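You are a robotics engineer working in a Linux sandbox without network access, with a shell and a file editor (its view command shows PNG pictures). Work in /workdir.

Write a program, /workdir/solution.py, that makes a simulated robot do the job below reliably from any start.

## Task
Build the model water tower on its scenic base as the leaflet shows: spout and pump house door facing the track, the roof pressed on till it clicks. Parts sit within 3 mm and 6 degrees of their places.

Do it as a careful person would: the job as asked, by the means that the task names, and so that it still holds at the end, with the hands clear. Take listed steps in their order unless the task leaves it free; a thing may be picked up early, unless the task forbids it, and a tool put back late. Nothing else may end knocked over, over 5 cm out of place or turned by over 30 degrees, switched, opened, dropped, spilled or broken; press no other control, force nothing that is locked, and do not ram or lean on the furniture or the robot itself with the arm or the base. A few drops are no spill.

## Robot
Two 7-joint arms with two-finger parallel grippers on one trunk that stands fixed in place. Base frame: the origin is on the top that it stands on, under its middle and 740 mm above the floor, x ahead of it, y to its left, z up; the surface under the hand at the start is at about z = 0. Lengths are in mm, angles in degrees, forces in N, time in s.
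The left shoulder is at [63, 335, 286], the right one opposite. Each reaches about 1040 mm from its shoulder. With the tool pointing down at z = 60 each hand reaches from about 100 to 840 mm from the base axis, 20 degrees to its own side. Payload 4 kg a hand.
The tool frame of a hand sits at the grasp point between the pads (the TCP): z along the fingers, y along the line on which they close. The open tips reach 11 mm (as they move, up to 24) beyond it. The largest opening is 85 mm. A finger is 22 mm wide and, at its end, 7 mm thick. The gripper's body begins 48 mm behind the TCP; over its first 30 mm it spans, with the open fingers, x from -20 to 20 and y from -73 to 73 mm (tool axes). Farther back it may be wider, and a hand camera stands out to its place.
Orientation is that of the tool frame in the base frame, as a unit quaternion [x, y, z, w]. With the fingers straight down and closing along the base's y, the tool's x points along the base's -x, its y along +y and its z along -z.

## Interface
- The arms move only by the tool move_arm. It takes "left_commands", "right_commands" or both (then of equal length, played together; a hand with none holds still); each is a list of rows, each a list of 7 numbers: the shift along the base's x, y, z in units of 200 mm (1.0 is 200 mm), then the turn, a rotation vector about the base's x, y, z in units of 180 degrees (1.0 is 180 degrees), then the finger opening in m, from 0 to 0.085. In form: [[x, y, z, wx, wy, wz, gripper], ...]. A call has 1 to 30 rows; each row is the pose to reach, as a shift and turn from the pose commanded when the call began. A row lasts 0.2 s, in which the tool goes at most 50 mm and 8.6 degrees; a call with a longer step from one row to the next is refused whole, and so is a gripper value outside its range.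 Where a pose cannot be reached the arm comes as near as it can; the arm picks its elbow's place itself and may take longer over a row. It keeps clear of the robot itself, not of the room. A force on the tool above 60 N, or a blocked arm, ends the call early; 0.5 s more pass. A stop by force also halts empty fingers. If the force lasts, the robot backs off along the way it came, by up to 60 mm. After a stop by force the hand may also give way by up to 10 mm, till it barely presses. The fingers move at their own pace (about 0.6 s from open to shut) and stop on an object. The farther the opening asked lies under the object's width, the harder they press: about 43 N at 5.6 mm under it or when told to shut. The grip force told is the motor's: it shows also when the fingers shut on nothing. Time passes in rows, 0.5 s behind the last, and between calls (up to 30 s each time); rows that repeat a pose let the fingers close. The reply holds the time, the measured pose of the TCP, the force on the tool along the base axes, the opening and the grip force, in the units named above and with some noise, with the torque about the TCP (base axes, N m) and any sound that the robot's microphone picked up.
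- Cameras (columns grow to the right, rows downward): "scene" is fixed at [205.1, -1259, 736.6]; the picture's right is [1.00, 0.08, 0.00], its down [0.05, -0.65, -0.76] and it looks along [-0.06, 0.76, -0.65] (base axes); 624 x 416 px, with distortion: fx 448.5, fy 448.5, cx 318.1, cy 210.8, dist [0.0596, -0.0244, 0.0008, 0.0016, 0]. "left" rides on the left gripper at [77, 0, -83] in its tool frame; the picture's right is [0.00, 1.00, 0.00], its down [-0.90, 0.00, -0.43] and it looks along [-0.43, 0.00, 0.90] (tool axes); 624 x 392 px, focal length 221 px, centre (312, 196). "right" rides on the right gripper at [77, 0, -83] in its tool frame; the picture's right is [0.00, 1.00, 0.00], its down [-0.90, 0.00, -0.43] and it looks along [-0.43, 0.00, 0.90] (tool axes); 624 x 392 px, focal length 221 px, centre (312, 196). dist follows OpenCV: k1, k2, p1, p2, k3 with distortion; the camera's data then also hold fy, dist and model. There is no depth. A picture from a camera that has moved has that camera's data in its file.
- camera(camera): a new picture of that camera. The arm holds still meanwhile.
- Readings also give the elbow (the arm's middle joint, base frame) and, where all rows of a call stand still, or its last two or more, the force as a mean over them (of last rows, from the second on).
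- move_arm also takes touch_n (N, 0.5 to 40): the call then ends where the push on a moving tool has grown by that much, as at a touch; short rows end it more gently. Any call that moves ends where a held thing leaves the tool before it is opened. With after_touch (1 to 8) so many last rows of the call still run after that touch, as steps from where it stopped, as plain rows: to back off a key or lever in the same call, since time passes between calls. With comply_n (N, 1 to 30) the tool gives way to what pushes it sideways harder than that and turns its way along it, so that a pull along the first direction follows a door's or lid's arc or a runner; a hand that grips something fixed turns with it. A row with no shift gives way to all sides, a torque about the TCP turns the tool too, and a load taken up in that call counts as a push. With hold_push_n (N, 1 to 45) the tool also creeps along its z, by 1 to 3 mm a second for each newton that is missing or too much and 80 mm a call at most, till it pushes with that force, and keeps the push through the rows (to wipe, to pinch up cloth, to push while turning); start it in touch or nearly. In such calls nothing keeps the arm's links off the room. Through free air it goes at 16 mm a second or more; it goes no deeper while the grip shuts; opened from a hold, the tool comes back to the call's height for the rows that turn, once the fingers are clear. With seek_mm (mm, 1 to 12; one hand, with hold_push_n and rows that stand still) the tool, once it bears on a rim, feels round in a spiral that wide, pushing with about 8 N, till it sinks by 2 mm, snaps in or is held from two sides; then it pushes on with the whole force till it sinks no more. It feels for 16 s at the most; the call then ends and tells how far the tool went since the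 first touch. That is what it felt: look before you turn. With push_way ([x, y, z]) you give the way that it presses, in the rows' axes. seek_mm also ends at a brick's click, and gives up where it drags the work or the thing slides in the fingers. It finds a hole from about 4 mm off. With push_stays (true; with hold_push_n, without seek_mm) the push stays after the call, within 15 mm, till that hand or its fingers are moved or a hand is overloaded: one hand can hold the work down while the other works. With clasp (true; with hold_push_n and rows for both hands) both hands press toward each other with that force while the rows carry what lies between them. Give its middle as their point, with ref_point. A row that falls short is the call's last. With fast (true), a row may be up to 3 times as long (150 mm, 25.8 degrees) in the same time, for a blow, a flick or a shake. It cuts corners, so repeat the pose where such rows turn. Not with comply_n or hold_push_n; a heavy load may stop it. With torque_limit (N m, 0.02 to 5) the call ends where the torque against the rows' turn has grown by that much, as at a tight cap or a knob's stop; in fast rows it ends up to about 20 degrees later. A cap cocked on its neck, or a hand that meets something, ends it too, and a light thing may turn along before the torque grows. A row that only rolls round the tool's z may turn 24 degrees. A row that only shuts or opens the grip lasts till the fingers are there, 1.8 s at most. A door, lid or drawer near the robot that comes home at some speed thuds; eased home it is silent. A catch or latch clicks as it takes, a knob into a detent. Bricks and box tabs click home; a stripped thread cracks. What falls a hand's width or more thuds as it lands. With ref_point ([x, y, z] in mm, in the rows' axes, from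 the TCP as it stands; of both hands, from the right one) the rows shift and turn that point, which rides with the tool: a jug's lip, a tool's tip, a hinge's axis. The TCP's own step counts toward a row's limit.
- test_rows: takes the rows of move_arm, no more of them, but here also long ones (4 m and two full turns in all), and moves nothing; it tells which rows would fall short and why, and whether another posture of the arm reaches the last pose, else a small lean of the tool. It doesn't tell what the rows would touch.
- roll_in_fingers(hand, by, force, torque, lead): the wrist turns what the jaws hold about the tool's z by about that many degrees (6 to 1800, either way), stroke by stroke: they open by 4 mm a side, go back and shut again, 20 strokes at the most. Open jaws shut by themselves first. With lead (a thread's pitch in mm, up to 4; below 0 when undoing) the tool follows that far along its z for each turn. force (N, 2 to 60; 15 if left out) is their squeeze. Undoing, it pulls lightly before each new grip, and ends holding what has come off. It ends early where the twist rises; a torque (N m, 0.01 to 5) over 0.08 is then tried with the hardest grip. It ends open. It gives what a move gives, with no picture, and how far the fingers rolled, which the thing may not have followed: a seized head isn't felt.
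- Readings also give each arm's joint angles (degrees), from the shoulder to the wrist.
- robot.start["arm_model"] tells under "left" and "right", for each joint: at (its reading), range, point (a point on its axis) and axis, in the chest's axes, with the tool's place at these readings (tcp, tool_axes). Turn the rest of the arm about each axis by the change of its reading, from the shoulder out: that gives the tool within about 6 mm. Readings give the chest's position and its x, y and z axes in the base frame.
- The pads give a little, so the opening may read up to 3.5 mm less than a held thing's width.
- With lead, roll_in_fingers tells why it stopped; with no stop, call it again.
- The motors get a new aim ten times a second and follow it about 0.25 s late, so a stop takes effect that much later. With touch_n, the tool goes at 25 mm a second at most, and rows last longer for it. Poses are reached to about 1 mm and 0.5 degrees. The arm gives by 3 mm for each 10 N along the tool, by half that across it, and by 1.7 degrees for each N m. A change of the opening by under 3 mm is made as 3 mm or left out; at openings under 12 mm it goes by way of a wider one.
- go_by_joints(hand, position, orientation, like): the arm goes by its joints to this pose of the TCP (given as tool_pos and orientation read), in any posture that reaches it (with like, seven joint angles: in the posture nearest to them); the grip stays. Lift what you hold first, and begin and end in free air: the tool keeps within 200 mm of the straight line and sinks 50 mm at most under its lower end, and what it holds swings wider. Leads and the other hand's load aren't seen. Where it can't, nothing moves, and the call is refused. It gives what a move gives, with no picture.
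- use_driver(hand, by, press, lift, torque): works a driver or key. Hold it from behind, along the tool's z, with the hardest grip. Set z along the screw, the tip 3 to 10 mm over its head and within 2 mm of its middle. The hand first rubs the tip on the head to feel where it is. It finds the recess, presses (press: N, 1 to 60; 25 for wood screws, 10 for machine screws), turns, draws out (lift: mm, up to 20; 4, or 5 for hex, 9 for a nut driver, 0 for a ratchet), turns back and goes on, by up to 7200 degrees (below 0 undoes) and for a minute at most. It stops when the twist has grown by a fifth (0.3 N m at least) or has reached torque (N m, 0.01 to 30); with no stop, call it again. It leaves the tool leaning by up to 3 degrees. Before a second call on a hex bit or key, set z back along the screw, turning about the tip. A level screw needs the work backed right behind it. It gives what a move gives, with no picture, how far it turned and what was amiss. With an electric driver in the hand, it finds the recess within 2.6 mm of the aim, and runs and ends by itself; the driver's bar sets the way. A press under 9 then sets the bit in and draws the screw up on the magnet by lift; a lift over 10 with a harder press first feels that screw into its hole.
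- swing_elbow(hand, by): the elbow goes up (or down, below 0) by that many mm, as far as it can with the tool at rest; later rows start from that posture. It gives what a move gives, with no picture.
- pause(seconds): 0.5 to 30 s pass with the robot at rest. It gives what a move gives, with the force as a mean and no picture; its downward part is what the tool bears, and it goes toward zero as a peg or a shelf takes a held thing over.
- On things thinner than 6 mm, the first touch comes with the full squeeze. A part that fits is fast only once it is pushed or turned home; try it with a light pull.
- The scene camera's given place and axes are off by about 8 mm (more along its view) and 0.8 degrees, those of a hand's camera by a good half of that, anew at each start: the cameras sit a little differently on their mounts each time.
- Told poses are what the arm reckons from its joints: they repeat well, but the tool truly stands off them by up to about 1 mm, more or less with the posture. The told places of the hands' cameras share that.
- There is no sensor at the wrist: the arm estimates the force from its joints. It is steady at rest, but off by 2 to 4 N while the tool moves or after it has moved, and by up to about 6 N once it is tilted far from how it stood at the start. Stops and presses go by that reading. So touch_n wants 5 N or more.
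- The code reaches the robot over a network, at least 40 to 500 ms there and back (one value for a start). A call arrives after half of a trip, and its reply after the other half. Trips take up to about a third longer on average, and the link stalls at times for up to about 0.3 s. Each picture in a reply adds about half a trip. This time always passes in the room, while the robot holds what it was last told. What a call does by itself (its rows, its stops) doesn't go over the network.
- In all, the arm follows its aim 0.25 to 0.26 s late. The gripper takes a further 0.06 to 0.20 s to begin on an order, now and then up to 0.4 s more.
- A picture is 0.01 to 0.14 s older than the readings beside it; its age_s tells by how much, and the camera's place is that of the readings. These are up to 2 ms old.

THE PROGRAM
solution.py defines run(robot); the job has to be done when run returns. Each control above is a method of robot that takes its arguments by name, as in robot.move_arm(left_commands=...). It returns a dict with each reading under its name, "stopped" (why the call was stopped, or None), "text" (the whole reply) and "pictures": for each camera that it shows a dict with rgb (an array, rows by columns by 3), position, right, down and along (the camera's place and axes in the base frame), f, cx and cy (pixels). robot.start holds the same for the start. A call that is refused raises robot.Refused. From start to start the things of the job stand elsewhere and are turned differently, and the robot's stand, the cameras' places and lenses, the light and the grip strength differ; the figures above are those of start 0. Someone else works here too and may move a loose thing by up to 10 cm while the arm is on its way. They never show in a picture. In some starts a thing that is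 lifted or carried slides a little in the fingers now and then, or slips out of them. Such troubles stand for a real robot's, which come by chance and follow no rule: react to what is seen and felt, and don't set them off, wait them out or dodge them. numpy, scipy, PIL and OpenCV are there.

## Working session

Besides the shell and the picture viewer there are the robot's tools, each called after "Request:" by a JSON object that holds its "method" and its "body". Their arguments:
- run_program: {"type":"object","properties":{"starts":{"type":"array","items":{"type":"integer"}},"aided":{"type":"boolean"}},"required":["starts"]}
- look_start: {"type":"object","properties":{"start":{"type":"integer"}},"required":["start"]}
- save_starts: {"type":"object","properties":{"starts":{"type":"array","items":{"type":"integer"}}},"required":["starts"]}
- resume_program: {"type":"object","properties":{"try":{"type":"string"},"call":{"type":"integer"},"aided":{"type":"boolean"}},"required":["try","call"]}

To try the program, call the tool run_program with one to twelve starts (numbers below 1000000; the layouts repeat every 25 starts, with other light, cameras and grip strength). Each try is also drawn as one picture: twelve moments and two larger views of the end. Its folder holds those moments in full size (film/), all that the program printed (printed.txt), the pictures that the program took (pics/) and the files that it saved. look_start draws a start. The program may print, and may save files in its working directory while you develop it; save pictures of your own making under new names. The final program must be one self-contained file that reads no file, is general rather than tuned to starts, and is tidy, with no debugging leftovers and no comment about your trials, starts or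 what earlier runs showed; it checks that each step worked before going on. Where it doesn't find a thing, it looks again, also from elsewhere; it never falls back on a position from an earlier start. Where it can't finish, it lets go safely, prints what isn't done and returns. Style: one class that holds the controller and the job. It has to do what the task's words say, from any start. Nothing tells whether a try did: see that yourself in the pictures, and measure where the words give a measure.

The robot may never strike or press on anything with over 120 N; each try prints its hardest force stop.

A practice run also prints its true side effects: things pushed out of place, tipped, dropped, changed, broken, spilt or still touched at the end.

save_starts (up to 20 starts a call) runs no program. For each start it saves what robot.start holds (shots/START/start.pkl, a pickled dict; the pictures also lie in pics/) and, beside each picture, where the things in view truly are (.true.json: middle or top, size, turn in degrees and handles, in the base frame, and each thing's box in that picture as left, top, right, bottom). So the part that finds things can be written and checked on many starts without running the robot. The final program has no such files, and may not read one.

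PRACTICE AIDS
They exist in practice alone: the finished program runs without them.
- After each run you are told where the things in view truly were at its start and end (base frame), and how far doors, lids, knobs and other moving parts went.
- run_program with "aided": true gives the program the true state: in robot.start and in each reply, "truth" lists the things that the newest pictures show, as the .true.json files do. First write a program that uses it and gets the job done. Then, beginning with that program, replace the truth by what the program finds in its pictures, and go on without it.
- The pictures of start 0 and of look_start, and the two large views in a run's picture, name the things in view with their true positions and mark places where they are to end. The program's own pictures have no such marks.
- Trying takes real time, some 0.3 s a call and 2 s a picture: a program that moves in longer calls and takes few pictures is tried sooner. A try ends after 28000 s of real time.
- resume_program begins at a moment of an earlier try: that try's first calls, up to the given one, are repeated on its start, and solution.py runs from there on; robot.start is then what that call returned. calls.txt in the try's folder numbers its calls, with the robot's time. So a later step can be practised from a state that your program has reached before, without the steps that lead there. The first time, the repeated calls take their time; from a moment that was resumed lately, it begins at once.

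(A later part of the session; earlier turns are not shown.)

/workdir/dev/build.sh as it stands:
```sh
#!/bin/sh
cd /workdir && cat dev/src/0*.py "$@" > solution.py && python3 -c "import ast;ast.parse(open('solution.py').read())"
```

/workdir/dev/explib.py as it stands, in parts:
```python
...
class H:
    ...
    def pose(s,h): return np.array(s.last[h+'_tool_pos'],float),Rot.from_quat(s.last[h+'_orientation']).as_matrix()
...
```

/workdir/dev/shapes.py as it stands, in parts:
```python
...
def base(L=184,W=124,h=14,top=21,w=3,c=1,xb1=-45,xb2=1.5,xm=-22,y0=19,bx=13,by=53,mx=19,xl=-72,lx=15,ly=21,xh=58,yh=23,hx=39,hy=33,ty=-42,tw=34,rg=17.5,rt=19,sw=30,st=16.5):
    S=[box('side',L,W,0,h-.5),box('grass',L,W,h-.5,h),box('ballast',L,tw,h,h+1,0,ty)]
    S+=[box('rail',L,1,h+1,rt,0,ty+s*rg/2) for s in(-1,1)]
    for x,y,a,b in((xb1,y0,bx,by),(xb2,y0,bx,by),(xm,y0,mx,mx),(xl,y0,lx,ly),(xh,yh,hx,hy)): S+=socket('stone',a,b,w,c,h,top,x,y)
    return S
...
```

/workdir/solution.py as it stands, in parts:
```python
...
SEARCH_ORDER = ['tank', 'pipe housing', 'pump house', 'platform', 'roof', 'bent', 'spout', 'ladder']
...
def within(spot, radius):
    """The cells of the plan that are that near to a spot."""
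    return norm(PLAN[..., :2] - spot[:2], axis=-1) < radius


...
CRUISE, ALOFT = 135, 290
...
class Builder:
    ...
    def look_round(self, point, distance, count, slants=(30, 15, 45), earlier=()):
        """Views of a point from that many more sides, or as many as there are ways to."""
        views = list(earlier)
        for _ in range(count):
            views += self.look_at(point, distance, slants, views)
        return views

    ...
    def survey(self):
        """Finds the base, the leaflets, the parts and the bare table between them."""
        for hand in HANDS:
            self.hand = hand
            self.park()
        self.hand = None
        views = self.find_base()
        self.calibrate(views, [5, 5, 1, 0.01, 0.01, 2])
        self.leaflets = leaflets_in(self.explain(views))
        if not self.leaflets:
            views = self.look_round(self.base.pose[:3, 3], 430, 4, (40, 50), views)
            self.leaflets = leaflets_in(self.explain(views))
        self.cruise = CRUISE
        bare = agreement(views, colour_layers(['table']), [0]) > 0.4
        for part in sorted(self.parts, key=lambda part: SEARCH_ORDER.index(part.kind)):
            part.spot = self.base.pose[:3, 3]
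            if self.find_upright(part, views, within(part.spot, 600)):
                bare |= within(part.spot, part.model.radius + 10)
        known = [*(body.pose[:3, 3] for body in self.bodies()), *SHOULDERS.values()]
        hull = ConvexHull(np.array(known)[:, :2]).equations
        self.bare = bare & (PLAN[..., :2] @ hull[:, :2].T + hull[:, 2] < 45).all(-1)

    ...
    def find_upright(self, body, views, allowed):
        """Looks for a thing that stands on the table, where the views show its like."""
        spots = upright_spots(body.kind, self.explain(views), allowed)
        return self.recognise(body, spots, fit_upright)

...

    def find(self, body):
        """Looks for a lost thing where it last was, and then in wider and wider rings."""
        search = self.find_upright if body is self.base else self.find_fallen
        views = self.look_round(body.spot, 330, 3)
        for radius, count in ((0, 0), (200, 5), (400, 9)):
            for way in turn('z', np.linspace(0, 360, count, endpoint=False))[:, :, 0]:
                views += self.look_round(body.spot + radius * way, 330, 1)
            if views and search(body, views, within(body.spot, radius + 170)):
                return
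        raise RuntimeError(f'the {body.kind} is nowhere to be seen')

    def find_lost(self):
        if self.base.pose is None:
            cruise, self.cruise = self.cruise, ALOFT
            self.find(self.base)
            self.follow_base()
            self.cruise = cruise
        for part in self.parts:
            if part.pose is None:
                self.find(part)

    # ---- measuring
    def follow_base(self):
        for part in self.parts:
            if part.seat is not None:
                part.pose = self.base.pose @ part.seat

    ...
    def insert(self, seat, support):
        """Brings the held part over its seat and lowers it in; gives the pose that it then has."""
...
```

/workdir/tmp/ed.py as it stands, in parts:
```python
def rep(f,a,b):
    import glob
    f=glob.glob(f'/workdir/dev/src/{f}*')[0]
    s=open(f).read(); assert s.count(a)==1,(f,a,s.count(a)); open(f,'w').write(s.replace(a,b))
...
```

```bash
cd /workdir && cat dev/src/07_planning.py dev/src/08_handling.py; cat dev/debug.py
```

```text
    # ---- choosing a hand, a grasp and a way

    def crowding(self, hand, pose, gap, rise, points):
        """How tight the way straight down to a tool pose is; infinite if it is blocked."""
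        room = np.inf
        for stage in (raised(pose, height) for height in (0, 25, 60, rise)):
            room = min(room, self.room(hand, joints_for(hand, stage), points, gap, stage))
            if not room > 1.5:
                return np.inf
        return 30 / room - 1

    def passes_by(self, part, pose, grasp, gap):
        """Tells whether the open hand can go straight up from a grasp without meeting the part."""
        points = placed(inv(grasp), part.model.cloud[::3])
        up = (pose @ grasp)[2, :3]
        return all(hand_distances(points - lift * up, gap).min() > 1 for lift in range(6, 70, 9))

    def best_transfer(self, part, start, end):
        """The best hand and grasp to carry a part from one pose to another, or None."""
        grasps, widths, handicaps = grasps_of(part.kind)
        points, rises = self.obstacles(3, part), (self.rise(start), self.rise(end))
        stations = np.array([start, end])[:, None] @ spins_of(part.kind)
        tools = stations[:, None] @ grasps[:, None]
        spans = np.broadcast_to(widths[:, None], tools.shape[1:3])
        costs = np.array([[reach_costs(hand, tools[k], spans, rises[k]) for k in (0, 1)]
                          for hand in HANDS])
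        for miss in self.misses:
            costs[:, 0] += 15 * (norm((tools[0] - miss) * (60, 60, 60, 1), axis=(-2, -1)) < 35)
        extra = handicaps + [[0 if hand == self.hand else 6] for hand in HANDS]
        unchecked = np.ones(costs.shape, bool)
        for effort in range(1500):
            # The longer the search, the more it prefers the ends that it has checked for room.
            guesses = costs + unchecked * effort / 50
            totals = extra + guesses.min(3).sum(1)
            if not np.isfinite(totals.min()):
                break
            h, g = np.unravel_index(totals.argmin(), totals.shape)
            spins = guesses[h, :, g].argmin(1)
            if not unchecked[h, (0, 1), g, spins].any():
                return Record(part=part, cost=totals[h, g], hand=HANDS[h], grasp=grasps[g],
                              width=widths[g], start=stations[0, spins[0]],
                              end=stations[1, spins[1]])
            for k, spin in enumerate(spins):
                if unchecked[h, k, g, spin]:
                    gap, unchecked[h, k, g, spin] = round(widths[g]) + SPARE[k], False
                    costs[h, k, g, spin] += (
                        self.crowding(HANDS[h], tools[k, g, spin], gap, rises[k], points)
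                        if self.passes_by(part, stations[k, spin], grasps[g], gap) else np.inf)
        return None

    def stopovers(self, part, rest):
        """Poses in which the part may rest like this on bare table, the roomiest places first."""
        free = (self.bare & within(self.base.pose[:3, 3], 350)).astype(np.uint8)
        cells = np.round((self.obstacles(CELL, part) - PLAN[0, 0])[:, :2] / CELL).astype(int)
        free[tuple(np.clip(cells, 0, np.subtract(free.shape, 1)).T)] = 0
        room = CELL * cv2.distanceTransform(free, cv2.DIST_L2, 5)
        for count in range(10):
            row, column = np.unravel_index(room.argmax(), room.shape)
            if room[row, column] < norm(placed(rest, part.model.corners)[:, :2], axis=1).max() + 12:
                return
            cv2.circle(room, (column, row), 60 // CELL, 0, -1)
            headings = turn('z', 30 * count + np.arange(0, 360, 90))
            yield from frame(PLAN[row, column], headings) @ rest

    def transfers(self, part, start, ends, enough):
        """The transfers from a pose to the first so many of these ends that can be reached."""
        found = (self.best_transfer(part, start, end) for end in ends)
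        return list(islice(filter(None, found), enough))

    def detours(self, part, rests, ends):
        """First legs of ways to one of the ends on which the part is set down and grasped anew."""
        for rest in rests:
            for first in self.transfers(part, part.pose, self.stopovers(part, rest), 12):
                seconds = self.transfers(part, first.end, ends, 3)
                if seconds:
                    first.cost += 5 + min(second.cost for second in seconds)
                    yield first

    def ways(self, part, goal):
        """Transfers that bring a part to its goal or nearer; a fallen one is stood up first."""
        if part.pose[2, 2] > 0.9:
            ends, rests, fair = [goal], [np.eye(4)], 30
        else:
            ends = [end for righting in rightings_of(part.kind)
                    for end in islice(self.stopovers(part, righting), 16)]
            up, fair = part.pose[2, :3], 60
            rests = sorted(rests_of(part.kind)[1:], key=lambda rest: -rest[2, :3] @ up)
        found = self.transfers(part, part.pose, ends, 8)
        if not any(transfer.cost < fair for transfer in found):
            found += islice(self.detours(part, rests, ends), 8)
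        return found

    def clearings(self, part):
        """Transfers that take the nearest loose part that can be moved away from this one."""
        def distance(other):
            return norm(other.pose[:2, 3] - part.pose[:2, 3])

        for other in sorted(self.parts, key=distance):
            if other is not part and other.seat is None and distance(other) < 150:
                ends = (end for end in self.stopovers(other, np.eye(4))
                        if norm(end[:2, 3] - part.pose[:2, 3]) > distance(other) + 40)
                found = self.transfers(other, other.pose, ends, 4)
                if found:
                    return found
        return []

    def plan(self, kind, goal):
        """The best transfer for a loose part of this kind; one that has fallen goes first."""
        loose = [part for part in self.parts if part.kind == kind and part.seat is None]
        parts = [part for part in loose if not is_standing(part.pose)] or loose
        plans = ([transfer for part in parts for transfer in self.ways(part, goal)]
                 or self.clearings(parts[0]))
        if not plans:
            raise RuntimeError(f'there is no way to grasp the {kind} and bring it to its place')
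        return min(plans, key=lambda plan: plan.cost)

    # ---- handling a part

    def grip(self, width, force):
        """Shuts the fingers step by step, as the parts are frail, till they press with that force;
        tells whether they hold something of that width."""
        for squeeze in (4, 7, 10):
            self.set_opening(max(width - squeeze, 0))
            if self.reading('finger_force') > force:
                break
        return self.is_gripping() and abs(self.reading('finger_gap') - width) < 3.5

    def pick(self, plan):
        """Comes down on a part, measuring it on the way, and lifts it."""
        part, views = plan.part, []
        self.switch_to(plan.hand)
        self.set_opening(plan.width + SPARE[0])
        part.pose, rise = plan.start, self.rise(plan.start)
        self.hover(raised(part.pose @ plan.grasp, rise))
        for height in (rise, 35, 0):
            self.advance(raised(part.pose @ plan.grasp, height))
            views.append(self.snap())
            self.refit(part, views, ROUGHLY)
            if (np.abs(twist_between(plan.start, part.pose)) > np.repeat([6, 15], 3)).any():
                raise InterruptedError(f'the {part.kind} has shifted')
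        self.advance(part.pose @ plan.grasp)
        if not self.grip(plan.width, 22 if part.kind == 'roof' else 10):
            self.set_opening(plan.width + SPARE[0])
            self.lose(part, 'did not come between the pads as it should')
        # The pads square the part up, but leave it as it stood in their own plane.
        pads = frame((fingertip(plan.width) - 8) * UP)
        off = twist_between(pads, inv(self.tool()) @ part.pose @ plan.grasp @ pads)
        part.in_hand = twisted(pads, off * (1, 0, 1, 0, 1, 0)) @ inv(plan.grasp @ pads)
        self.held = part
        self.move(raised(self.tool(), 20), stride=10)

    def release(self, pose):
        """Lets go of the held part, which rests at this pose, and lifts the hand off it."""
        self.held.pose, self.held = pose, None
        self.set_opening(self.reading('finger_gap') + SPARE[1])
        self.move(raised(self.tool(), 30), stride=6)
        self.withdraw()

    def set_down(self, pose):
        """Sets the held part down on the table."""
        part = self.held
        self.carry(pose)
        self.refit_load(self.snap())
        if self.move(raised(pose, 12) @ inv(part.in_hand), touch_n=8):
            self.move(raised(pose, -4) @ inv(part.in_hand), stride=2, touch_n=7)
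        self.release(pose)

    def insert(self, seat, support):
        """Brings the held part over its seat and lowers it in; gives the pose that it then has."""
        part, views, goal = self.held, [], self.base.pose @ seat
        self.carry(goal)
        for height in ((self.tool() @ part.in_hand - goal)[2, 3], RIM + 20):
            self.advance(raised(goal, height) @ inv(part.in_hand))
            views.append(self.snap())
            self.refit_load(views[-1])
            goal = self.measure_seat(seat, support, views[-2:])
        for along, across in NUDGES:
            self.advance(raised(goal, RIM + 4) @ inv(part.in_hand))
            views.append(self.snap())
            self.refit_load(views[-1])
            goal = self.measure_seat(seat, support, [views[1], views[-1]])
            sideways = self.tool()[:3, 1]
            nudge = frame(along * np.cross(sideways, UP) + across * sideways)
            aim = nudge @ goal @ inv(part.in_hand)
            self.settle(raised(aim, RIM + 3), part.in_hand[:3, 3])
            self.move(raised(self.tool(), aim[2, 3] - self.tool()[2, 3]), stride=1.5,
                      touch_n=8 if part.kind == 'spout' else 14)
            if self.tool()[2, 3] - aim[2, 3] < 3.5:
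                return goal
            self.move(raised(self.tool(), aim[2, 3] + RIM + 4 - self.tool()[2, 3]), stride=5)
        raise InterruptedError(f'the {part.kind} does not go into its seat')

    def press_roof(self):
        """Presses the held roof down, harder and harder, till it clicks."""
        for _ in range(12):
            if self.clicked or self.reading('wrist_force')[2] > 40:
                break
            self.move(raised(self.tool(), -2))
        if not self.clicked:
            raise InterruptedError('the roof does not click')
        self.move(raised(self.tool(), 0.3 * max(self.reading('wrist_force')[2] - 3, 0)))

    def is_seated(self, part, views):
        """Tells whether the views show a part at its seat."""
        trial, others = Record(model=part.model, pose=self.base.pose @ part.seat), self.bodies(part)
        share = fit(trial, views, others, LOOSELY)
        middle = frame(part.model.middle)
        off = twist_between(self.base.pose @ part.seat @ middle, trial.pose @ middle)
        return (share > 0.33 and norm(off[:2]) < 3.3 and off[2] < 2.5 and norm(off[3:]) < 5
                and facing(part.kind, trial.pose, views, others) > 0)

    def inspect(self, parts, views):
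        """Checks that parts are in their seats, with more views for one that doesn't seem to be."""
        self.refit(self.base, views, NEARLY)
        self.follow_base()
        for part in parts:
            if self.is_seated(part, views):
                continue
            middle = placed(part.pose, part.model.middle)
            if not self.is_seated(part, self.look_round(middle, 230, 4, (50, 40, 30), views[-1:])):
                part.seat = None
                self.lose(part, 'is not in its seat')

    def put(self, seat, support):
        """Puts the held part into its seat, lets go, and sees that it stays."""
        part, self.clicked = self.held, False
        goal = self.insert(seat, support)
        if part.kind == 'roof':
            self.press_roof()
        part.seat = seat
        self.release(goal)
        views = [self.snap()]
        views += self.look_at(placed(goal, part.model.middle), 240, (45, 30), views)
        self.inspect([part], views)

    def put_away(self):
        """Sets the held part down wherever there is room for it, else where it came from."""
        part, gap = self.held, round(float(self.reading('finger_gap'))) + SPARE[1]
        points = self.obstacles(3)

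        def is_reachable(pose):
            tool, rise = pose @ inv(part.in_hand), self.rise(pose)
            return (np.isfinite(reach_costs(self.hand, tool[None], np.array([gap]), rise)[0])
                    and np.isfinite(self.crowding(self.hand, tool, gap, rise, points)))

        self.set_down(next(filter(is_reachable, self.stopovers(part, np.eye(4))), part.pose))
        self.forget(part)

    # ---- the job

    def steps_left(self):
        taken = [part.seat[:3, 3] for part in self.parts if part.seat is not None]
        return [step for step in STEPS if all(norm(seat - step[1]) > 1 for seat in taken)]

    def do_step(self, kind, place, support):
        """Puts a part of this kind into its place, or else down where it can be grasped better."""
        plan = self.plan(kind, self.base.pose @ frame(place))
        seat = inv(self.base.pose) @ plan.end
        try:
            self.pick(plan)
        except InterruptedError:
            self.misses.append(plan.start @ plan.grasp)
            self.forget(plan.part)
            raise
        self.misses.clear()
        if norm(seat[:3, 3] - place) < 1:
            self.put(seat, support)
        else:
            self.set_down(plan.end)
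            if not is_standing(plan.start):
                self.forget(plan.part)

    def inspect_tower(self):
        """Looks all round the model, and checks every part that has been put in."""
        views = self.look_round(placed(self.base.pose, 50 * UP), 260, 4, (50, 40, 30))
        if not views:
            raise InterruptedError('there is no view of the model')
        self.inspect([part for part in self.parts if part.seat is not None], views)

    def work(self):
        """Does step after step, and after each setback finds out how things stand."""
        attempts, upset = Counter(), False
        while max(attempts.values(), default=0) < ATTEMPTS:
            steps = self.steps_left()
            attempts[len(steps)] += 1
            try:
                self.withdraw()
                self.find_lost()
                if self.held:
                    self.put_away()
                    self.find_lost()
                if upset or not steps:
                    self.inspect_tower()
                if not steps:
                    return
                upset = False
                self.do_step(*steps[0])
            except (InterruptedError, self.robot.Refused) as setback:
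                print(f'Setback: {setback}.')
                upset = True
        raise RuntimeError('one step took too many attempts')

    def stand_down(self):
        """Sets down what the hand still holds, and takes the arm out of the way."""
        for action in (self.withdraw, self.put_away, self.withdraw, self.park):
            with suppress(InterruptedError, self.robot.Refused):
                if self.held or action != self.put_away:
                    action()

    def build(self):
        """Does the whole job, or says what is left of it; either way the hands end clear."""
        try:
            self.survey()
            self.work()
            print('The water tower is built.')
        except Exception as trouble:
            undone = ', '.join(step[0] for step in self.steps_left()) or 'the last inspection'
            print(f'Stopped, as {trouble}. Not done: {undone}.')
        if self.hand:
            self.stand_down()


def run(robot):
    Builder(robot).build()


import pickle, time, traceback
np.set_printoptions(precision=1,suppress=True,linewidth=200)
KIND={'scenic base':'base','timber bent':'bent','pipe housing':'pipe housing','tower ladder':'ladder','pump house':'pump house','tank platform':'platform','water tank':'tank','water spout':'spout','tank roof':'roof'}
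def true_pose(t):
    k=KIND.get(t['name']); R=turn('z',t['yaw']); c=np.array([*t['centre'][:2],t['foot_top_z'][0]])
    if 'leaflet' in t['name']: return frame(c+R@[0,-96.5,0],R)
    return frame(c+R@[0,{'spout':7,'platform':11}.get(k,0),0],R)
LIMIT=3000
class Rec:
    def __init__(s,robot): s.r=robot; s.start=robot.start; s.Refused=robot.Refused; s.log=[]; s.n=0; s.state=dict(robot.start); s.now=robot.start.get('truth',[]); s.out=open('log.txt','w'); s.t0=time.time()
    def say(s,*a): print(s.n,f'p{len(s.log)-1}',' '.join(' '.join(str(x).split()).replace('[ ','[').replace(' ]',']') for x in a),file=s.out,flush=True)
    def __getattr__(s,n):
        def f(**k):
            s.n+=1
            if time.time()-s.t0>LIMIT: raise KeyError('out of time')
            try: r=getattr(s.r,n)(**k)
            except s.Refused as e: s.say('REFUSED',n,np.round(k.get('like',0)),e); raise
            s.state.update(r); s.now=r.get('truth',s.now); b=s.b
            if n=='camera':
                p=dict(r['pictures'][k['camera']]); p['rgb']=cv2.imencode('.png',p['rgb'])[1]
                s.log.append(dict(cam=k['camera'],pic=p,n=s.n,state={a:v for a,v in s.state.items() if a not in('pictures','text')},held=b.held and (b.held.kind,b.held.in_hand),mount=b.mounts.get(k['camera']),tint=b.table_tints.get(k['camera']),poses=[(q.kind,q.pose,q.seat) for q in [b.base,*b.parts]]))
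            elif r['stopped'] or r.get('heard'):
                why=r['stopped'] or ''
                s.say('#',n,'touch' if 'changed by as' in why else why[:110],r.get('heard') or '','F',b.reading('wrist_force'))
            return r
        return f
def run(robot):
    R=Rec(robot); b=R.b=Builder(R); t0=time.process_time()
    def err(kind,pose):
        T=[t for t in R.now if KIND.get(t['name'])==kind]
        if not T or pose is None: return '-'
        t=min(T,key=lambda t:norm(true_pose(t)[:3,3]-pose[:3,3])); e=twist_between(true_pose(t),pose); per=360/SYMMETRY[kind]; e[5]=(e[5]+per/2)%per-per/2
        if t['tilt']>5: e=np.r_[placed(pose,MODELS[kind].middle)-t['centre'],np.degrees(np.arccos(np.clip(pose[2,2],-1,1)))-t['tilt']]
        return f"{e}"+(f" TILT {t['tilt']}" if t['tilt'] else '')
    def wrap(name,after,before=None):
        old=getattr(b,name)
        def f(*a,**k):
            if before: before(*a,**k)
            r=old(*a,**k); after(r,*a,**k); return r
        setattr(b,name,f)
    def spy(name):
        old=globals()[name]
        def f(kind,spot,*a):
            r=old(kind,spot,*a); R.say(name,kind,round(r[0],2),placed(r[1],MODELS[kind].middle),'up',r[1][2,:3],err(kind,r[1])); return r
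        globals()[name]=f
    spy('fit_upright'); spy('fit_lying')
    oldf=facing
    def newf(kind,pose,views,others):
        r=oldf(kind,pose,views,others)
        if r<9: R.say('facing',kind,round(r,2),len(views))
        return r
    globals()['facing']=newf
    wrap('carry',lambda r,goal:R.say('carried',(b.tool()@b.held.in_hand)[2,3].round(),'joints',b.reading('joint angles').round(),'vs',joints_for(b.hand,b.tool()).round()))
    wrap('calibrate',lambda r,*a:R.say('calib',b.hand,twist_between(CAMERA_MOUNT,b.mounts[b.hand]),err('base',b.base.pose)))
    wrap('survey',lambda r:R.say('survey',[(l.pose[:2,3].round().tolist(),round(np.degrees(np.arctan2(l.pose[1,0],l.pose[0,0])))) for l in b.leaflets],'cpu',round(time.process_time()-t0),'t',R.state['time']))
    wrap('plan',lambda p,*a:R.say('PLAN',p.part.kind,p.hand,p.width,'cost',round(p.cost),p.grasp[:3,3],'slants',[round(np.degrees(np.arccos(np.clip(-(q@p.grasp)[2,2],-1,1)))) for q in (p.start,p.end)],'to',p.end[:3,3]))
    wrap('refit',lambda r,body,views,sp:R.say('refit',body.kind,round(share_found(body,views[-1],b.bodies(body)),2),err(body.kind,body.pose)))
    wrap('refit_load',lambda r,v:R.say('load',b.held.kind,err(b.held.kind,b.tool()@b.held.in_hand),'grip',b.reading('finger_gap'),b.reading('finger_force')))
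    wrap('settle',lambda r,*a:R.say('try',b.held.kind))
    last={}
    oldfit=fit
    def newfit(body,*a):
        r=oldfit(body,*a); last.update(share=r,pose=body.pose); return r
    globals()['fit']=newfit
    wrap('is_seated',lambda r,part,views:R.say('seated',part.kind,r,round(last['share'],2),twist_between(b.base.pose@part.seat@frame(part.model.middle),last['pose']@frame(part.model.middle)),'true',err(part.kind,b.base.pose@part.seat)))
    def traced(name):
        old=getattr(b,name)
        def f():
            try: return old()
            except Exception as e:
                if not isinstance(e,(RuntimeError,InterruptedError)): print(traceback.format_exc()[-1200:])
                raise
        setattr(b,name,f)
    traced('work'); traced('survey')
    wrap('lose',lambda *a:0,lambda body,why:R.say('LOSE',body.kind,why,err(body.kind,body.pose)))
    wrap('withdraw',lambda *a:0)
    try: job(b,R,int(abs(robot.start["left_tool_pos"][0]*10))) if "job" in globals() else b.build()
    except Exception: print(traceback.format_exc()[-1200:])
    finally:
        R.say('end cpu',round(time.process_time()-t0),'t',R.state['time'],'real',round(time.time()-R.t0))
        pickle.dump(dict(log=R.log,start=robot.start,leaflets=[l.pose for l in b.leaflets],bare=b.bare),open('log.pkl','wb'))
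```

```bash
cd /workdir && cat tmp/ed.py && cp -r dev/src dev/src_v3 && cat > tmp/e9.py <<'EOF'
import sys; sys.path.insert(0,'tmp')
from ed import *
rep('06',"""        for part in sorted(self.parts, key=lambda part: SEARCH_ORDER.index(part.kind)):
            part.spot = self.base.pose[:3, 3]
            if self.find_upright(part, views, within(part.spot, 600)):
                bare |= within(part.spot, part.model.radius + 10)
""","""        parts = sorted(self.parts, key=lambda part: SEARCH_ORDER.index(part.kind))
        for part in parts:
            part.spot = self.base.pose[:3, 3]
            self.find_upright(part, views, within(part.spot, 600))
        for part in parts:
            if part.pose is not None or self.search(part, self.find_upright):
                bare |= within(part.spot, part.model.radius + 10)
""")
rep('06','''    def find(self, body):
        """Looks for a lost thing where it last was, and then in wider and wider rings."""
        search = self.find_upright if body is self.base else self.find_fallen
        views = self.look_round(body.spot, 330, 3)
''','''    def search(self, body, finding):
        """Looks for a thing at its spot, then in wider and wider rings; tells if it is found."""
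        views = self.look_round(body.spot, 330, 3)
''')
rep('06','''            if views and search(body, views, within(body.spot, radius + 170)):
                return
        raise RuntimeError(f'the {body.kind} is nowhere to be seen')

    def find_lost(self):
        if self.base.pose is None:
            cruise, self.cruise = self.cruise, ALOFT
            self.find(self.base)
            self.follow_base()
            self.cruise = cruise
        for part in self.parts:
            if part.pose is None:
                self.find(part)
''','''            if views and finding(body, views, within(body.spot, radius + 170)):
                return True
        return False

    def find_lost(self):
        """Finds again whatever is not where it was thought to be."""
        if self.base.pose is None:
            self.cruise = ALOFT
            if not self.search(self.base, self.find_upright):
                raise RuntimeError('the base is nowhere to be seen')
            self.follow_base()
            self.cruise = CRUISE
        for part in self.parts:
            if part.pose is None and not self.search(part, self.find_fallen):
                raise RuntimeError(f'the {part.kind} is nowhere to be seen')
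''')
EOF
python3 tmp/e9.py && sh dev/build.sh && python3 tmp/lint.py; grep -n "self.find(" solution.py dev/*.py; sh dev/build.sh dev/debug.py; cat tmp/rep.py
```

```text
def rep(f,a,b):
    import glob
    f=glob.glob(f'/workdir/dev/src/{f}*')[0]
    s=open(f).read(); assert s.count(a)==1,(f,a,s.count(a)); open(f,'w').write(s.replace(a,b))
def between(f,a,z,b):
    import glob
    f=glob.glob(f'/workdir/dev/src/{f}*')[0]
    s=open(f).read(); assert s.count(a)==1,(f,a,s.count(a)); i=s.index(a); j=s.index(z,i+1) if z else len(s); open(f,'w').write(s[:i]+b+s[j:])
unused __init__
free outside model
free freedom gap
free freedom points
free freedom self
free is_free ends
free is_free self
free is_open nodes
free is_open lengths
free distance part
free is_reachable gap
free is_reachable part
free is_reachable points
free is_reachable self
1860
# summary of runs: python3 tmp/rep.py PREFIX
import sys,glob,re,numpy as np
for d in sorted(glob.glob('/workdir/runs/'+sys.argv[1]+'_start*'),key=lambda r:int(r.split('start')[1])):
    L=open(d+'/log.txt').read().split('\n'); print('==',d.split('/')[-1])
    for l in L:
        w=l.split()
        if len(w)<3: continue
        m=re.findall(r'\[([-\d. ]+)\]',l); e=np.array(m[-1].split(),float) if m else np.zeros(6); k=w[2]
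        show=k in('LOSE','REFUSED','end') or (k=='#' and 'snap' not in l and 'move_arm touch' not in l) or ' False ' in l
        if k=='load' and (np.abs(e[:3]).max()>2.5 or 'TILT' in l and int(l.split('TILT ')[1].split()[0])>2): show=True
        if k=='fit_lying' or k=='fit_upright' and (np.abs(e[:3]).max()>3 or float(l.split(' [')[0].split()[-1])<.22): show=True
        if k=='PLAN' and int(l.split('cost ')[1].split()[0])>25: show=True
        if k=='facing' and abs(float(w[-2]))<.25: show=True
        if k=='seated' and (np.abs(e[:3]).max()>2.5 or abs(e[-1])>3 and w[3] not in('tank','roof')): show=True
        if k=='refit' and w[3] not in('tank','roof') and abs(e[-1])>6: show=True
        if k=='survey' and len(sys.argv)>2: show=True
        if show: print('  ',l[:140])
```

Request:
{"method": "run_program", "body": {"starts": [310,412,413,414,415,416,417,418,419,420,423,424], "aided": true}}

```text
start 310: the program ran to its end; ended at 1129 s after 493 calls; force stops 0; side effects: none; picture: runs/031_start310/film.png
truly, at the start (base frame, mm): scenic base middle [294.0, 564.0, 11.0], turned -154.0 degrees; timber bent middle [509.0, 370.0, 34.0], turned -141.0 degrees; timber bent middle [468.0, 521.0, 34.0], turned -120.0 degrees; pipe housing middle [452.0, 433.0, 31.0], turned -168.0 degrees; tower ladder middle [131.0, 298.0, 59.0], turned -169.0 degrees; pump house middle [152.0, 211.0, 26.0], turned -141.0 degrees; tank platform middle [330.0, 351.0, 8.0], turned 114.0 degrees; water tank middle [226.0, 284.0, 25.0], turned -69.0 degrees; water spout middle [199.0, 85.0, 25.0], turned 112.0 degrees; tank roof middle [57.0, 160.0, 16.0], turned 99.0 degrees; water tower leaflet middle [525.0, 156.0, 133.0], turned -138.0 degrees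; thumb nut middle [468.0, 624.0, 7.0], turned 45.0 degrees; white spacer middle [501.0, 660.0, 19.0], turned -135.0 degrees; track curve middle [611.0, 537.0, 20.0], turned -135.0 degrees; white spacer middle [535.0, 694.0, 19.0], turned -135.0 degrees; track curve middle [656.0, 582.0, 20.0], turned -135.0 degrees
truly, at the end (base frame, mm): scenic base middle [294.0, 564.0, 11.0], turned -154.0 degrees; timber bent middle [301.0, 547.0, 48.0], turned 26.0 degrees; timber bent middle [342.0, 567.0, 48.0], turned 26.0 degrees; pipe housing middle [321.0, 557.0, 45.0], turned -64.0 degrees; tower ladder middle [366.0, 579.0, 73.0], turned -155.0 degrees; pump house middle [252.0, 518.0, 40.0], turned -154.0 degrees; tank platform middle [317.0, 568.0, 83.0], turned -154.0 degrees; water tank middle [322.0, 558.0, 109.0], turned -109.0 degrees; water spout middle [301.0, 600.0, 109.0], turned -154.0 degrees; tank roof middle [322.0, 558.0, 144.0], turned 67.0 degrees
The water tower is built.

start 412: the program ran to its end; ended at 756 s after 390 calls; force stops 0; side effects: none; picture: runs/031_start412/film.png
truly, at the start (base frame, mm): scenic base middle [240.0, -510.0, 11.0], turned -90.0 degrees; timber bent middle [250.0, -369.0, 34.0], turned -113.0 degrees; timber bent middle [355.0, -417.0, 34.0], turned -61.0 degrees; pipe housing middle [125.0, -383.0, 31.0], turned 120.0 degrees; tower ladder middle [229.0, -632.0, 59.0], turned -67.0 degrees; pump house middle [87.0, -779.0, 26.0], turned 99.0 degrees; tank platform middle [70.0, -556.0, 8.0], turned 117.0 degrees; water tank middle [355.0, -598.0, 25.0], turned 96.0 degrees; water spout middle [344.0, -534.0, 25.0], turned 64.0 degrees; tank roof middle [92.0, -661.0,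 16.0], turned -33.0 degrees; track curve middle [352.0, -61.0, 20.0], turned -90.0 degrees; helix leaflet middle [619.0, 165.0, 133.0], turned -90.0 degrees; track curve middle [352.0, -125.0, 20.0], turned -90.0 degrees; track curve middle [352.0, -189.0, 20.0], turned -90.0 degrees; white spacer middle [187.0, -83.0, 19.0], turned -90.0 degrees; white spacer middle [187.0, -35.0, 19.0], turned -90.0 degrees
truly, at the end (base frame, mm): scenic base middle [240.0, -510.0, 11.0], turned -90.0 degrees; timber bent middle [258.0, -511.0, 48.0], turned 90.0 degrees; timber bent middle [258.0, -465.0, 48.0], turned -90.0 degrees; pipe housing middle [258.0, -488.0, 45.0], turned 90.0 degrees; pump house middle [262.0, -568.0, 40.0], turned -90.0 degrees; tank platform middle [248.0, -488.0, 83.0], turned -90.0 degrees; water tank middle [258.0, -488.0, 109.0], turned -37.0 degrees; water spout middle [211.0, -488.0, 109.0], turned -90.0 degrees; tank roof middle [258.0, -488.0, 144.0], turned -121.0 degrees
The water tower is built.

start 413: the program ran to its end; ended at 1083 s after 506 calls; force stops 0; side effects: none; picture: runs/031_start413/film.png
truly, at the start (base frame, mm): scenic base middle [215.0, 404.0, 11.0], turned -41.0 degrees; timber bent middle [340.0, 460.0, 34.0], turned -127.0 degrees; timber bent middle [427.0, 411.0, 34.0], turned -145.0 degrees; pipe housing middle [464.0, 480.0, 31.0], turned 33.0 degrees; tower ladder middle [220.0, 243.0, 59.0], turned -134.0 degrees; pump house middle [95.0, 504.0, 26.0], turned 168.0 degrees; tank platform middle [308.0, 628.0, 8.0], turned -180.0 degrees; water tank middle [306.0, 232.0, 25.0], turned -16.0 degrees; water spout middle [457.0, 332.0, 25.0], turned -35.0 degrees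; tank roof middle [214.0, 162.0, 16.0], turned 20.0 degrees; water tower leaflet middle [508.0, 135.0, 133.0], turned -130.0 degrees; thumb nut middle [468.0, 624.0, 7.0], turned 45.0 degrees; white spacer middle [501.0, 660.0, 19.0], turned -135.0 degrees; white spacer middle [535.0, 694.0, 19.0], turned -135.0 degrees; track curve middle [611.0, 537.0, 20.0], turned -135.0 degrees; white spacer middle [569.0, 728.0, 19.0], turned -135.0 degrees
truly, at the end (base frame, mm): scenic base middle [215.0, 404.0, 11.0], turned -41.0 degrees; timber bent middle [228.0, 417.0, 48.0], turned 139.0 degrees; timber bent middle [193.0, 447.0, 48.0], turned 139.0 degrees; pipe housing middle [210.0, 432.0, 45.0], turned 49.0 degrees; tower ladder middle [172.0, 465.0, 73.0], turned -40.0 degrees; pump house middle [273.0, 383.0, 40.0], turned -41.0 degrees; tank platform middle [203.0, 424.0, 83.0], turned -41.0 degrees; water tank middle [211.0, 433.0, 109.0], turned 63.0 degrees; water spout middle [180.0, 397.0, 109.0], turned -42.0 degrees; tank roof middle [211.0, 433.0, 144.0], turned 85.0 degrees
Setback: the bent did not come between the pads as it should.
Setback: the bent did not come between the pads as it should.
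Setback: the bent did not come between the pads as it should.
The water tower is built.

start 414: the program ran to its end; ended at 1822 s after 647 calls; force stops 0; side effects: none; picture: runs/031_start414/film.png
truly, at the start (base frame, mm): scenic base middle [243.0, -57.0, 11.0], turned -83.0 degrees; timber bent middle [364.0, 13.0, 34.0], turned -51.0 degrees; timber bent middle [355.0, 78.0, 34.0], turned -97.0 degrees; pipe housing middle [138.0, 244.0, 31.0], turned -141.0 degrees; tower ladder middle [226.0, -213.0, 59.0], turned -68.0 degrees; pump house middle [124.0, -183.0, 26.0], turned -36.0 degrees; tank platform middle [106.0, -48.0, 8.0], turned 13.0 degrees; water tank middle [368.0, -136.0, 25.0], turned 69.0 degrees; water spout middle [243.0, -345.0, 25.0], turned 60.0 degrees; tank roof middle [170.0, -305.0, 16.0], turned -59.0 degrees; water tower leaflet middle [531.0, -22.0, 133.0], turned -86.0 degrees; track curve middle [352.0, 311.0, 20.0], turned -90.0 degrees; thumb nut middle [189.0, 272.0, 7.0], turned 90.0 degrees; track curve middle [352.0, 375.0, 20.0], turned -90.0 degrees
truly, at the end (base frame, mm): scenic base middle [243.0, -57.0, 11.0], turned -83.0 degrees; timber bent middle [261.0, -55.0, 48.0], turned 97.0 degrees; timber bent middle [255.0, -10.0, 48.0], turned 97.0 degrees; pipe housing middle [258.0, -33.0, 45.0], turned -173.0 degrees; tower ladder middle [252.0, 17.0, 73.0], turned -82.0 degrees; pump house middle [272.0, -112.0, 40.0], turned -83.0 degrees; tank platform middle [246.0, -34.0, 83.0], turned -82.0 degrees; water tank middle [257.0, -32.0, 109.0], turned 64.0 degrees; water spout middle [210.0, -39.0, 109.0], turned -82.0 degrees; tank roof middle [257.0, -32.0, 144.0],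 turned -24.0 degrees
Setback: the platform is no longer where it was.
Setback: the platform is no longer where it was.
Setback: the platform slipped out of the fingers.
Setback: the tank slipped out of the fingers.
The water tower is built.

start 415: the program ran to its end; ended at 848 s after 403 calls; force stops 0; side effects: none; picture: runs/031_start415/film.png
truly, at the start (base frame, mm): scenic base middle [221.0, 448.0, 11.0], turned 119.0 degrees; timber bent middle [433.0, 532.0, 34.0], turned -148.0 degrees; timber bent middle [438.0, 582.0, 34.0], turned -127.0 degrees; pipe housing middle [470.0, 466.0, 31.0], turned -16.0 degrees; tower ladder middle [148.0, 301.0, 59.0], turned -112.0 degrees; pump house middle [91.0, 521.0, 26.0], turned 48.0 degrees; tank platform middle [420.0, 363.0, 8.0], turned 114.0 degrees; water tank middle [194.0, 261.0, 25.0], turned 41.0 degrees; water spout middle [313.0, 571.0, 25.0], turned 93.0 degrees; tank roof middle [185.0, 133.0, 16.0], turned 127.0 degrees; water tower leaflet middle [557.0, 198.0, 133.0], turned -132.0 degrees; thumb nut middle [468.0, 624.0, 7.0], turned 45.0 degrees; white spacer middle [501.0, 660.0, 19.0], turned -135.0 degrees; white spacer middle [535.0, 694.0, 19.0], turned -135.0 degrees; track curve middle [611.0, 537.0, 20.0], turned -135.0 degrees; white spacer middle [569.0, 728.0, 19.0], turned -135.0 degrees
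truly, at the end (base frame, mm): scenic base middle [221.0, 448.0, 11.0], turned 119.0 degrees; timber bent middle [204.0, 440.0, 48.0], turned 119.0 degrees; timber bent middle [226.0, 400.0, 48.0], turned 119.0 degrees; pipe housing middle [215.0, 420.0, 45.0], turned -151.0 degrees; tower ladder middle [240.0, 376.0, 73.0], turned -61.0 degrees; pump house middle [173.0, 488.0, 40.0], turned 118.0 degrees; tank platform middle [224.0, 426.0, 83.0], turned 119.0 degrees; water tank middle [215.0, 421.0, 109.0], turned 96.0 degrees; water spout middle [256.0, 444.0, 109.0], turned 120.0 degrees; tank roof middle [215.0, 421.0, 144.0], turned -83.0 degrees
The water tower is built.

start 416: the program ran to its end; ended at 731 s after 415 calls; force stops 0; side effects: none; picture: runs/031_start416/film.png
truly, at the start (base frame, mm): scenic base middle [281.0, -527.0, 11.0], turned -98.0 degrees; timber bent middle [241.0, -377.0, 34.0], turned -78.0 degrees; timber bent middle [281.0, -277.0, 34.0], turned -80.0 degrees; pipe housing middle [394.0, -352.0, 31.0], turned 45.0 degrees; tower ladder middle [282.0, -700.0, 59.0], turned -84.0 degrees; pump house middle [131.0, -568.0, 26.0], turned 136.0 degrees; tank platform middle [169.0, -315.0, 8.0], turned -87.0 degrees; water tank middle [48.0, -623.0, 25.0], turned 137.0 degrees; water spout middle [155.0, -402.0, 25.0], turned -73.0 degrees; tank roof middle [307.0, -785.0, 16.0], turned 51.0 degrees; track curve middle [352.0, -61.0, 20.0], turned -90.0 degrees; track curve middle [352.0, -125.0, 20.0], turned -90.0 degrees; track curve middle [352.0, -189.0, 20.0], turned -90.0 degrees; white spacer middle [187.0, -35.0, 19.0], turned -90.0 degrees; white spacer middle [187.0, -83.0,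 19.0], turned -90.0 degrees; white spacer middle [187.0, -131.0, 19.0], turned -90.0 degrees
truly, at the end (base frame, mm): scenic base middle [280.0, -527.0, 11.0], turned -98.0 degrees; timber bent middle [298.0, -530.0, 48.0], turned -98.0 degrees; timber bent middle [305.0, -485.0, 48.0], turned 82.0 degrees; pipe housing middle [301.0, -508.0, 45.0], turned -98.0 degrees; tower ladder middle [308.0, -458.0, 73.0], turned -96.0 degrees; pump house middle [294.0, -587.0, 40.0], turned -98.0 degrees; tank platform middle [291.0, -506.0, 83.0], turned -98.0 degrees; water tank middle [302.0, -507.0, 109.0], turned -148.0 degrees; water spout middle [256.0, -501.0, 109.0], turned -98.0 degrees; tank roof middle [302.0, -507.0, 144.0], turned -11.0 degrees
The water tower is built.

start 417: the program ran to its end; ended at 852 s after 423 calls; force stops 0; side effects: none; picture: runs/031_start417/film.png
truly, at the start (base frame, mm): scenic base middle [182.0, -552.0, 11.0], turned 11.0 degrees; timber bent middle [326.0, -363.0, 34.0], turned -97.0 degrees; timber bent middle [302.0, -434.0, 34.0], turned -71.0 degrees; pipe housing middle [325.0, -526.0, 31.0], turned -63.0 degrees; tower ladder middle [284.0, -656.0, 59.0], turned -106.0 degrees; pump house middle [119.0, -746.0, 26.0], turned 128.0 degrees; tank platform middle [212.0, -325.0, 8.0], turned -122.0 degrees; water tank middle [341.0, -635.0, 25.0], turned 94.0 degrees; water spout middle [402.0, -520.0, 25.0], turned -125.0 degrees; tank roof middle [350.0, -773.0, 16.0], turned -83.0 degrees; helix leaflet middle [619.0, 165.0, 133.0], turned -90.0 degrees; track curve middle [352.0, -61.0, 20.0], turned -90.0 degrees; track curve middle [352.0, -125.0, 20.0], turned -90.0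 degrees; track curve middle [352.0, -189.0, 20.0], turned -90.0 degrees; white spacer middle [187.0, -83.0, 19.0], turned -90.0 degrees
truly, at the end (base frame, mm): scenic base middle [182.0, -552.0, 11.0], turned 11.0 degrees; timber bent middle [180.0, -534.0, 48.0], turned 11.0 degrees; timber bent middle [135.0, -543.0, 48.0], turned 11.0 degrees; pipe housing middle [158.0, -539.0, 45.0], turned 11.0 degrees; tower ladder middle [108.0, -549.0, 73.0], turned -168.0 degrees; pump house middle [235.0, -519.0, 40.0], turned 11.0 degrees; tank platform middle [159.0, -549.0, 83.0], turned 11.0 degrees; water tank middle [157.0, -539.0, 109.0], turned 129.0 degrees; water spout middle [166.0, -585.0, 109.0], turned 12.0 degrees; tank roof middle [157.0, -539.0, 144.0], turned 34.0 degrees
The water tower is built.

start 418: the program ran to its end; ended at 1187 s after 522 calls; force stops 0; side effects: none; picture: runs/031_start418/film.png
truly, at the start (base frame, mm): scenic base middle [332.0, -417.0, 11.0], turned -99.0 degrees; timber bent middle [328.0, -246.0, 34.0], turned -81.0 degrees; timber bent middle [324.0, -192.0, 34.0], turned -60.0 degrees; pipe housing middle [384.0, -253.0, 31.0], turned 44.0 degrees; tower ladder middle [182.0, -603.0, 59.0], turned -114.0 degrees; pump house middle [203.0, -449.0, 26.0], turned -134.0 degrees; tank platform middle [106.0, -115.0, 8.0], turned -171.0 degrees; water tank middle [375.0, -580.0, 25.0], turned 37.0 degrees; water spout middle [186.0, -544.0, 25.0], turned -143.0 degrees; tank roof middle [230.0, -240.0, 16.0], turned 66.0 degrees; water tower leaflet middle [563.0, -481.0, 133.0], turned -94.0 degrees; track curve middle [352.0, -25.0, 20.0], turned -90.0 degrees; track curve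 middle [352.0, 39.0, 20.0], turned -90.0 degrees; helix leaflet middle [619.0, 265.0, 133.0], turned -90.0 degrees; track curve middle [352.0, -89.0, 20.0], turned -90.0 degrees
truly, at the end (base frame, mm): scenic base middle [332.0, -417.0, 11.0], turned -99.0 degrees; timber bent middle [350.0, -420.0, 48.0], turned -98.0 degrees; timber bent middle [357.0, -375.0, 48.0], turned -99.0 degrees; pipe housing middle [353.0, -397.0, 45.0], turned 171.0 degrees; tower ladder middle [361.0, -348.0, 73.0], turned -97.0 degrees; pump house middle [345.0, -477.0, 40.0], turned -99.0 degrees; tank platform middle [342.0, -396.0, 83.0], turned -98.0 degrees; water tank middle [353.0, -398.0, 109.0], turned 142.0 degrees; water spout middle [306.0, -391.0, 109.0], turned -98.0 degrees; tank roof middle [353.0, -398.0, 144.0], turned 26.0 degrees
Setback: the pipe housing slipped out of the fingers.
Setback: the platform is no longer where it was.
The water tower is built.

start 419: the program ran to its end; ended at 771 s after 418 calls; force stops 0; side effects: none; picture: runs/031_start419/film.png
truly, at the start (base frame, mm): scenic base middle [316.0, 333.0, 11.0], turned 124.0 degrees; timber bent middle [399.0, 503.0, 34.0], turned -149.0 degrees; timber bent middle [488.0, 407.0, 34.0], turned -106.0 degrees; pipe housing middle [478.0, 498.0, 31.0], turned -122.0 degrees; tower ladder middle [140.0, 256.0, 59.0], turned -110.0 degrees; pump house middle [227.0, 452.0, 26.0], turned 179.0 degrees; tank platform middle [225.0, 582.0, 8.0], turned -173.0 degrees; water spout middle [286.0, 519.0, 25.0], turned 122.0 degrees; tank roof middle [120.0, 112.0, 16.0], turned -166.0 degrees; white spacer middle [501.0, 660.0, 19.0], turned -135.0 degrees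; thumb nut middle [468.0, 624.0, 7.0], turned 45.0 degrees; white spacer middle [535.0, 694.0, 19.0], turned -135.0 degrees; water tower leaflet middle [517.0, 167.0, 133.0], turned -123.0 degrees; white spacer middle [569.0, 728.0, 19.0], turned -135.0 degrees; track curve middle [611.0, 537.0, 20.0], turned -135.0 degrees; track curve middle [656.0, 582.0, 20.0], turned -135.0 degrees
truly, at the end (base frame, mm): scenic base middle [316.0, 333.0, 11.0], turned 124.0 degrees; timber bent middle [301.0, 324.0, 48.0], turned 124.0 degrees; timber bent middle [326.0, 286.0, 48.0], turned -56.0 degrees; pipe housing middle [313.0, 305.0, 45.0], turned 124.0 degrees; tower ladder middle [341.0, 264.0, 73.0], turned -54.0 degrees; pump house middle [265.0, 369.0, 40.0], turned 124.0 degrees; tank platform middle [323.0, 311.0, 83.0], turned 124.0 degrees; water tank middle [314.0, 305.0, 109.0], turned -152.0 degrees; water spout middle [353.0, 332.0, 109.0], turned 124.0 degrees; tank roof middle [314.0, 305.0, 144.0], turned 129.0 degrees
The water tower is built.

start 420: the program ran to its end; ended at 888 s after 400 calls; force stops 0; side effects: none; picture: runs/031_start420/film.png
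truly, at the start (base frame, mm): scenic base middle [319.0, 402.0, 11.0], turned 46.0 degrees; timber bent middle [425.0, 527.0, 34.0], turned -154.0 degrees; timber bent middle [509.0, 518.0, 34.0], turned -115.0 degrees; pipe housing middle [254.0, 579.0, 31.0], turned 71.0 degrees; tower ladder middle [129.0, 253.0, 59.0], turned -165.0 degrees; pump house middle [92.0, 434.0, 26.0], turned 90.0 degrees; tank platform middle [181.0, 476.0, 8.0], turned -59.0 degrees; water tank middle [360.0, 588.0, 25.0], turned -170.0 degrees; water spout middle [487.0, 380.0, 25.0], turned 11.0 degrees; tank roof middle [287.0, 185.0, 16.0], turned 169.0 degrees; water tower leaflet middle [500.0, 159.0, 133.0], turned -130.0 degrees
truly, at the end (base frame, mm): scenic base middle [319.0, 402.0, 11.0], turned 46.0 degrees; timber bent middle [307.0, 415.0, 48.0], turned 46.0 degrees; timber bent middle [275.0, 382.0, 48.0], turned -134.0 degrees; pipe housing middle [291.0, 398.0, 45.0], turned 137.0 degrees; tower ladder middle [257.0, 362.0, 73.0], turned -134.0 degrees; pump house middle [344.0, 460.0, 40.0], turned 46.0 degrees; tank platform middle [299.0, 391.0, 83.0], turned 46.0 degrees; water tank middle [292.0, 398.0, 109.0], turned -36.0 degrees; water spout middle [326.0, 366.0, 109.0], turned 46.0 degrees; tank roof middle [292.0, 398.0, 144.0], turned 160.0 degrees
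The water tower is built.

start 423: the simulator could not run this start; take another

start 424: the program ran to its end; ended at 937 s after 510 calls; force stops 0; side effects: none; picture: runs/031_start424/film.png
truly, at the start (base frame, mm): scenic base middle [229.0, -447.0, 11.0], turned -87.0 degrees; timber bent middle [382.0, -287.0, 34.0], turned -70.0 degrees; timber bent middle [348.0, -240.0, 34.0], turned -107.0 degrees; pipe housing middle [403.0, -365.0, 31.0], turned -99.0 degrees; tower ladder middle [146.0, -615.0, 59.0], turned -110.0 degrees; pump house middle [60.0, -452.0, 26.0], turned -69.0 degrees; tank platform middle [197.0, -268.0, 8.0], turned 53.0 degrees; water tank middle [313.0, -607.0, 25.0], turned 164.0 degrees; water spout middle [337.0, -417.0, 25.0], turned -50.0 degrees; tank roof middle [171.0, -675.0, 16.0], turned -168.0 degrees; track curve middle [352.0, -25.0, 20.0], turned -90.0 degrees; track curve middle [352.0, 39.0, 20.0], turned -90.0 degrees; track curve middle [352.0, -89.0, 20.0], turned -90.0 degrees; helix leaflet middle [619.0, 265.0, 133.0], turned -90.0 degrees; battery charger middle [-290.0, -1070.0, 243.0], turned 90.0 degrees
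truly, at the end (base frame, mm): scenic base middle [229.0, -447.0, 11.0], turned -87.0 degrees; timber bent middle [244.0, -401.0, 48.0], turned -86.0 degrees; timber bent middle [247.0, -447.0, 48.0], turned 93.0 degrees; pipe housing middle [246.0, -424.0, 45.0], turned -87.0 degrees; tower ladder middle [242.0, -374.0, 73.0], turned -85.0 degrees; pump house middle [255.0, -503.0, 40.0], turned -87.0 degrees; tank platform middle [235.0, -425.0, 83.0], turned -87.0 degrees; water tank middle [246.0, -424.0, 109.0], turned -146.0 degrees; water spout middle [199.0, -426.0, 109.0], turned -87.0 degrees; tank roof middle [246.0, -424.0, 144.0], turned -126.0 degrees
The water tower is built.
```

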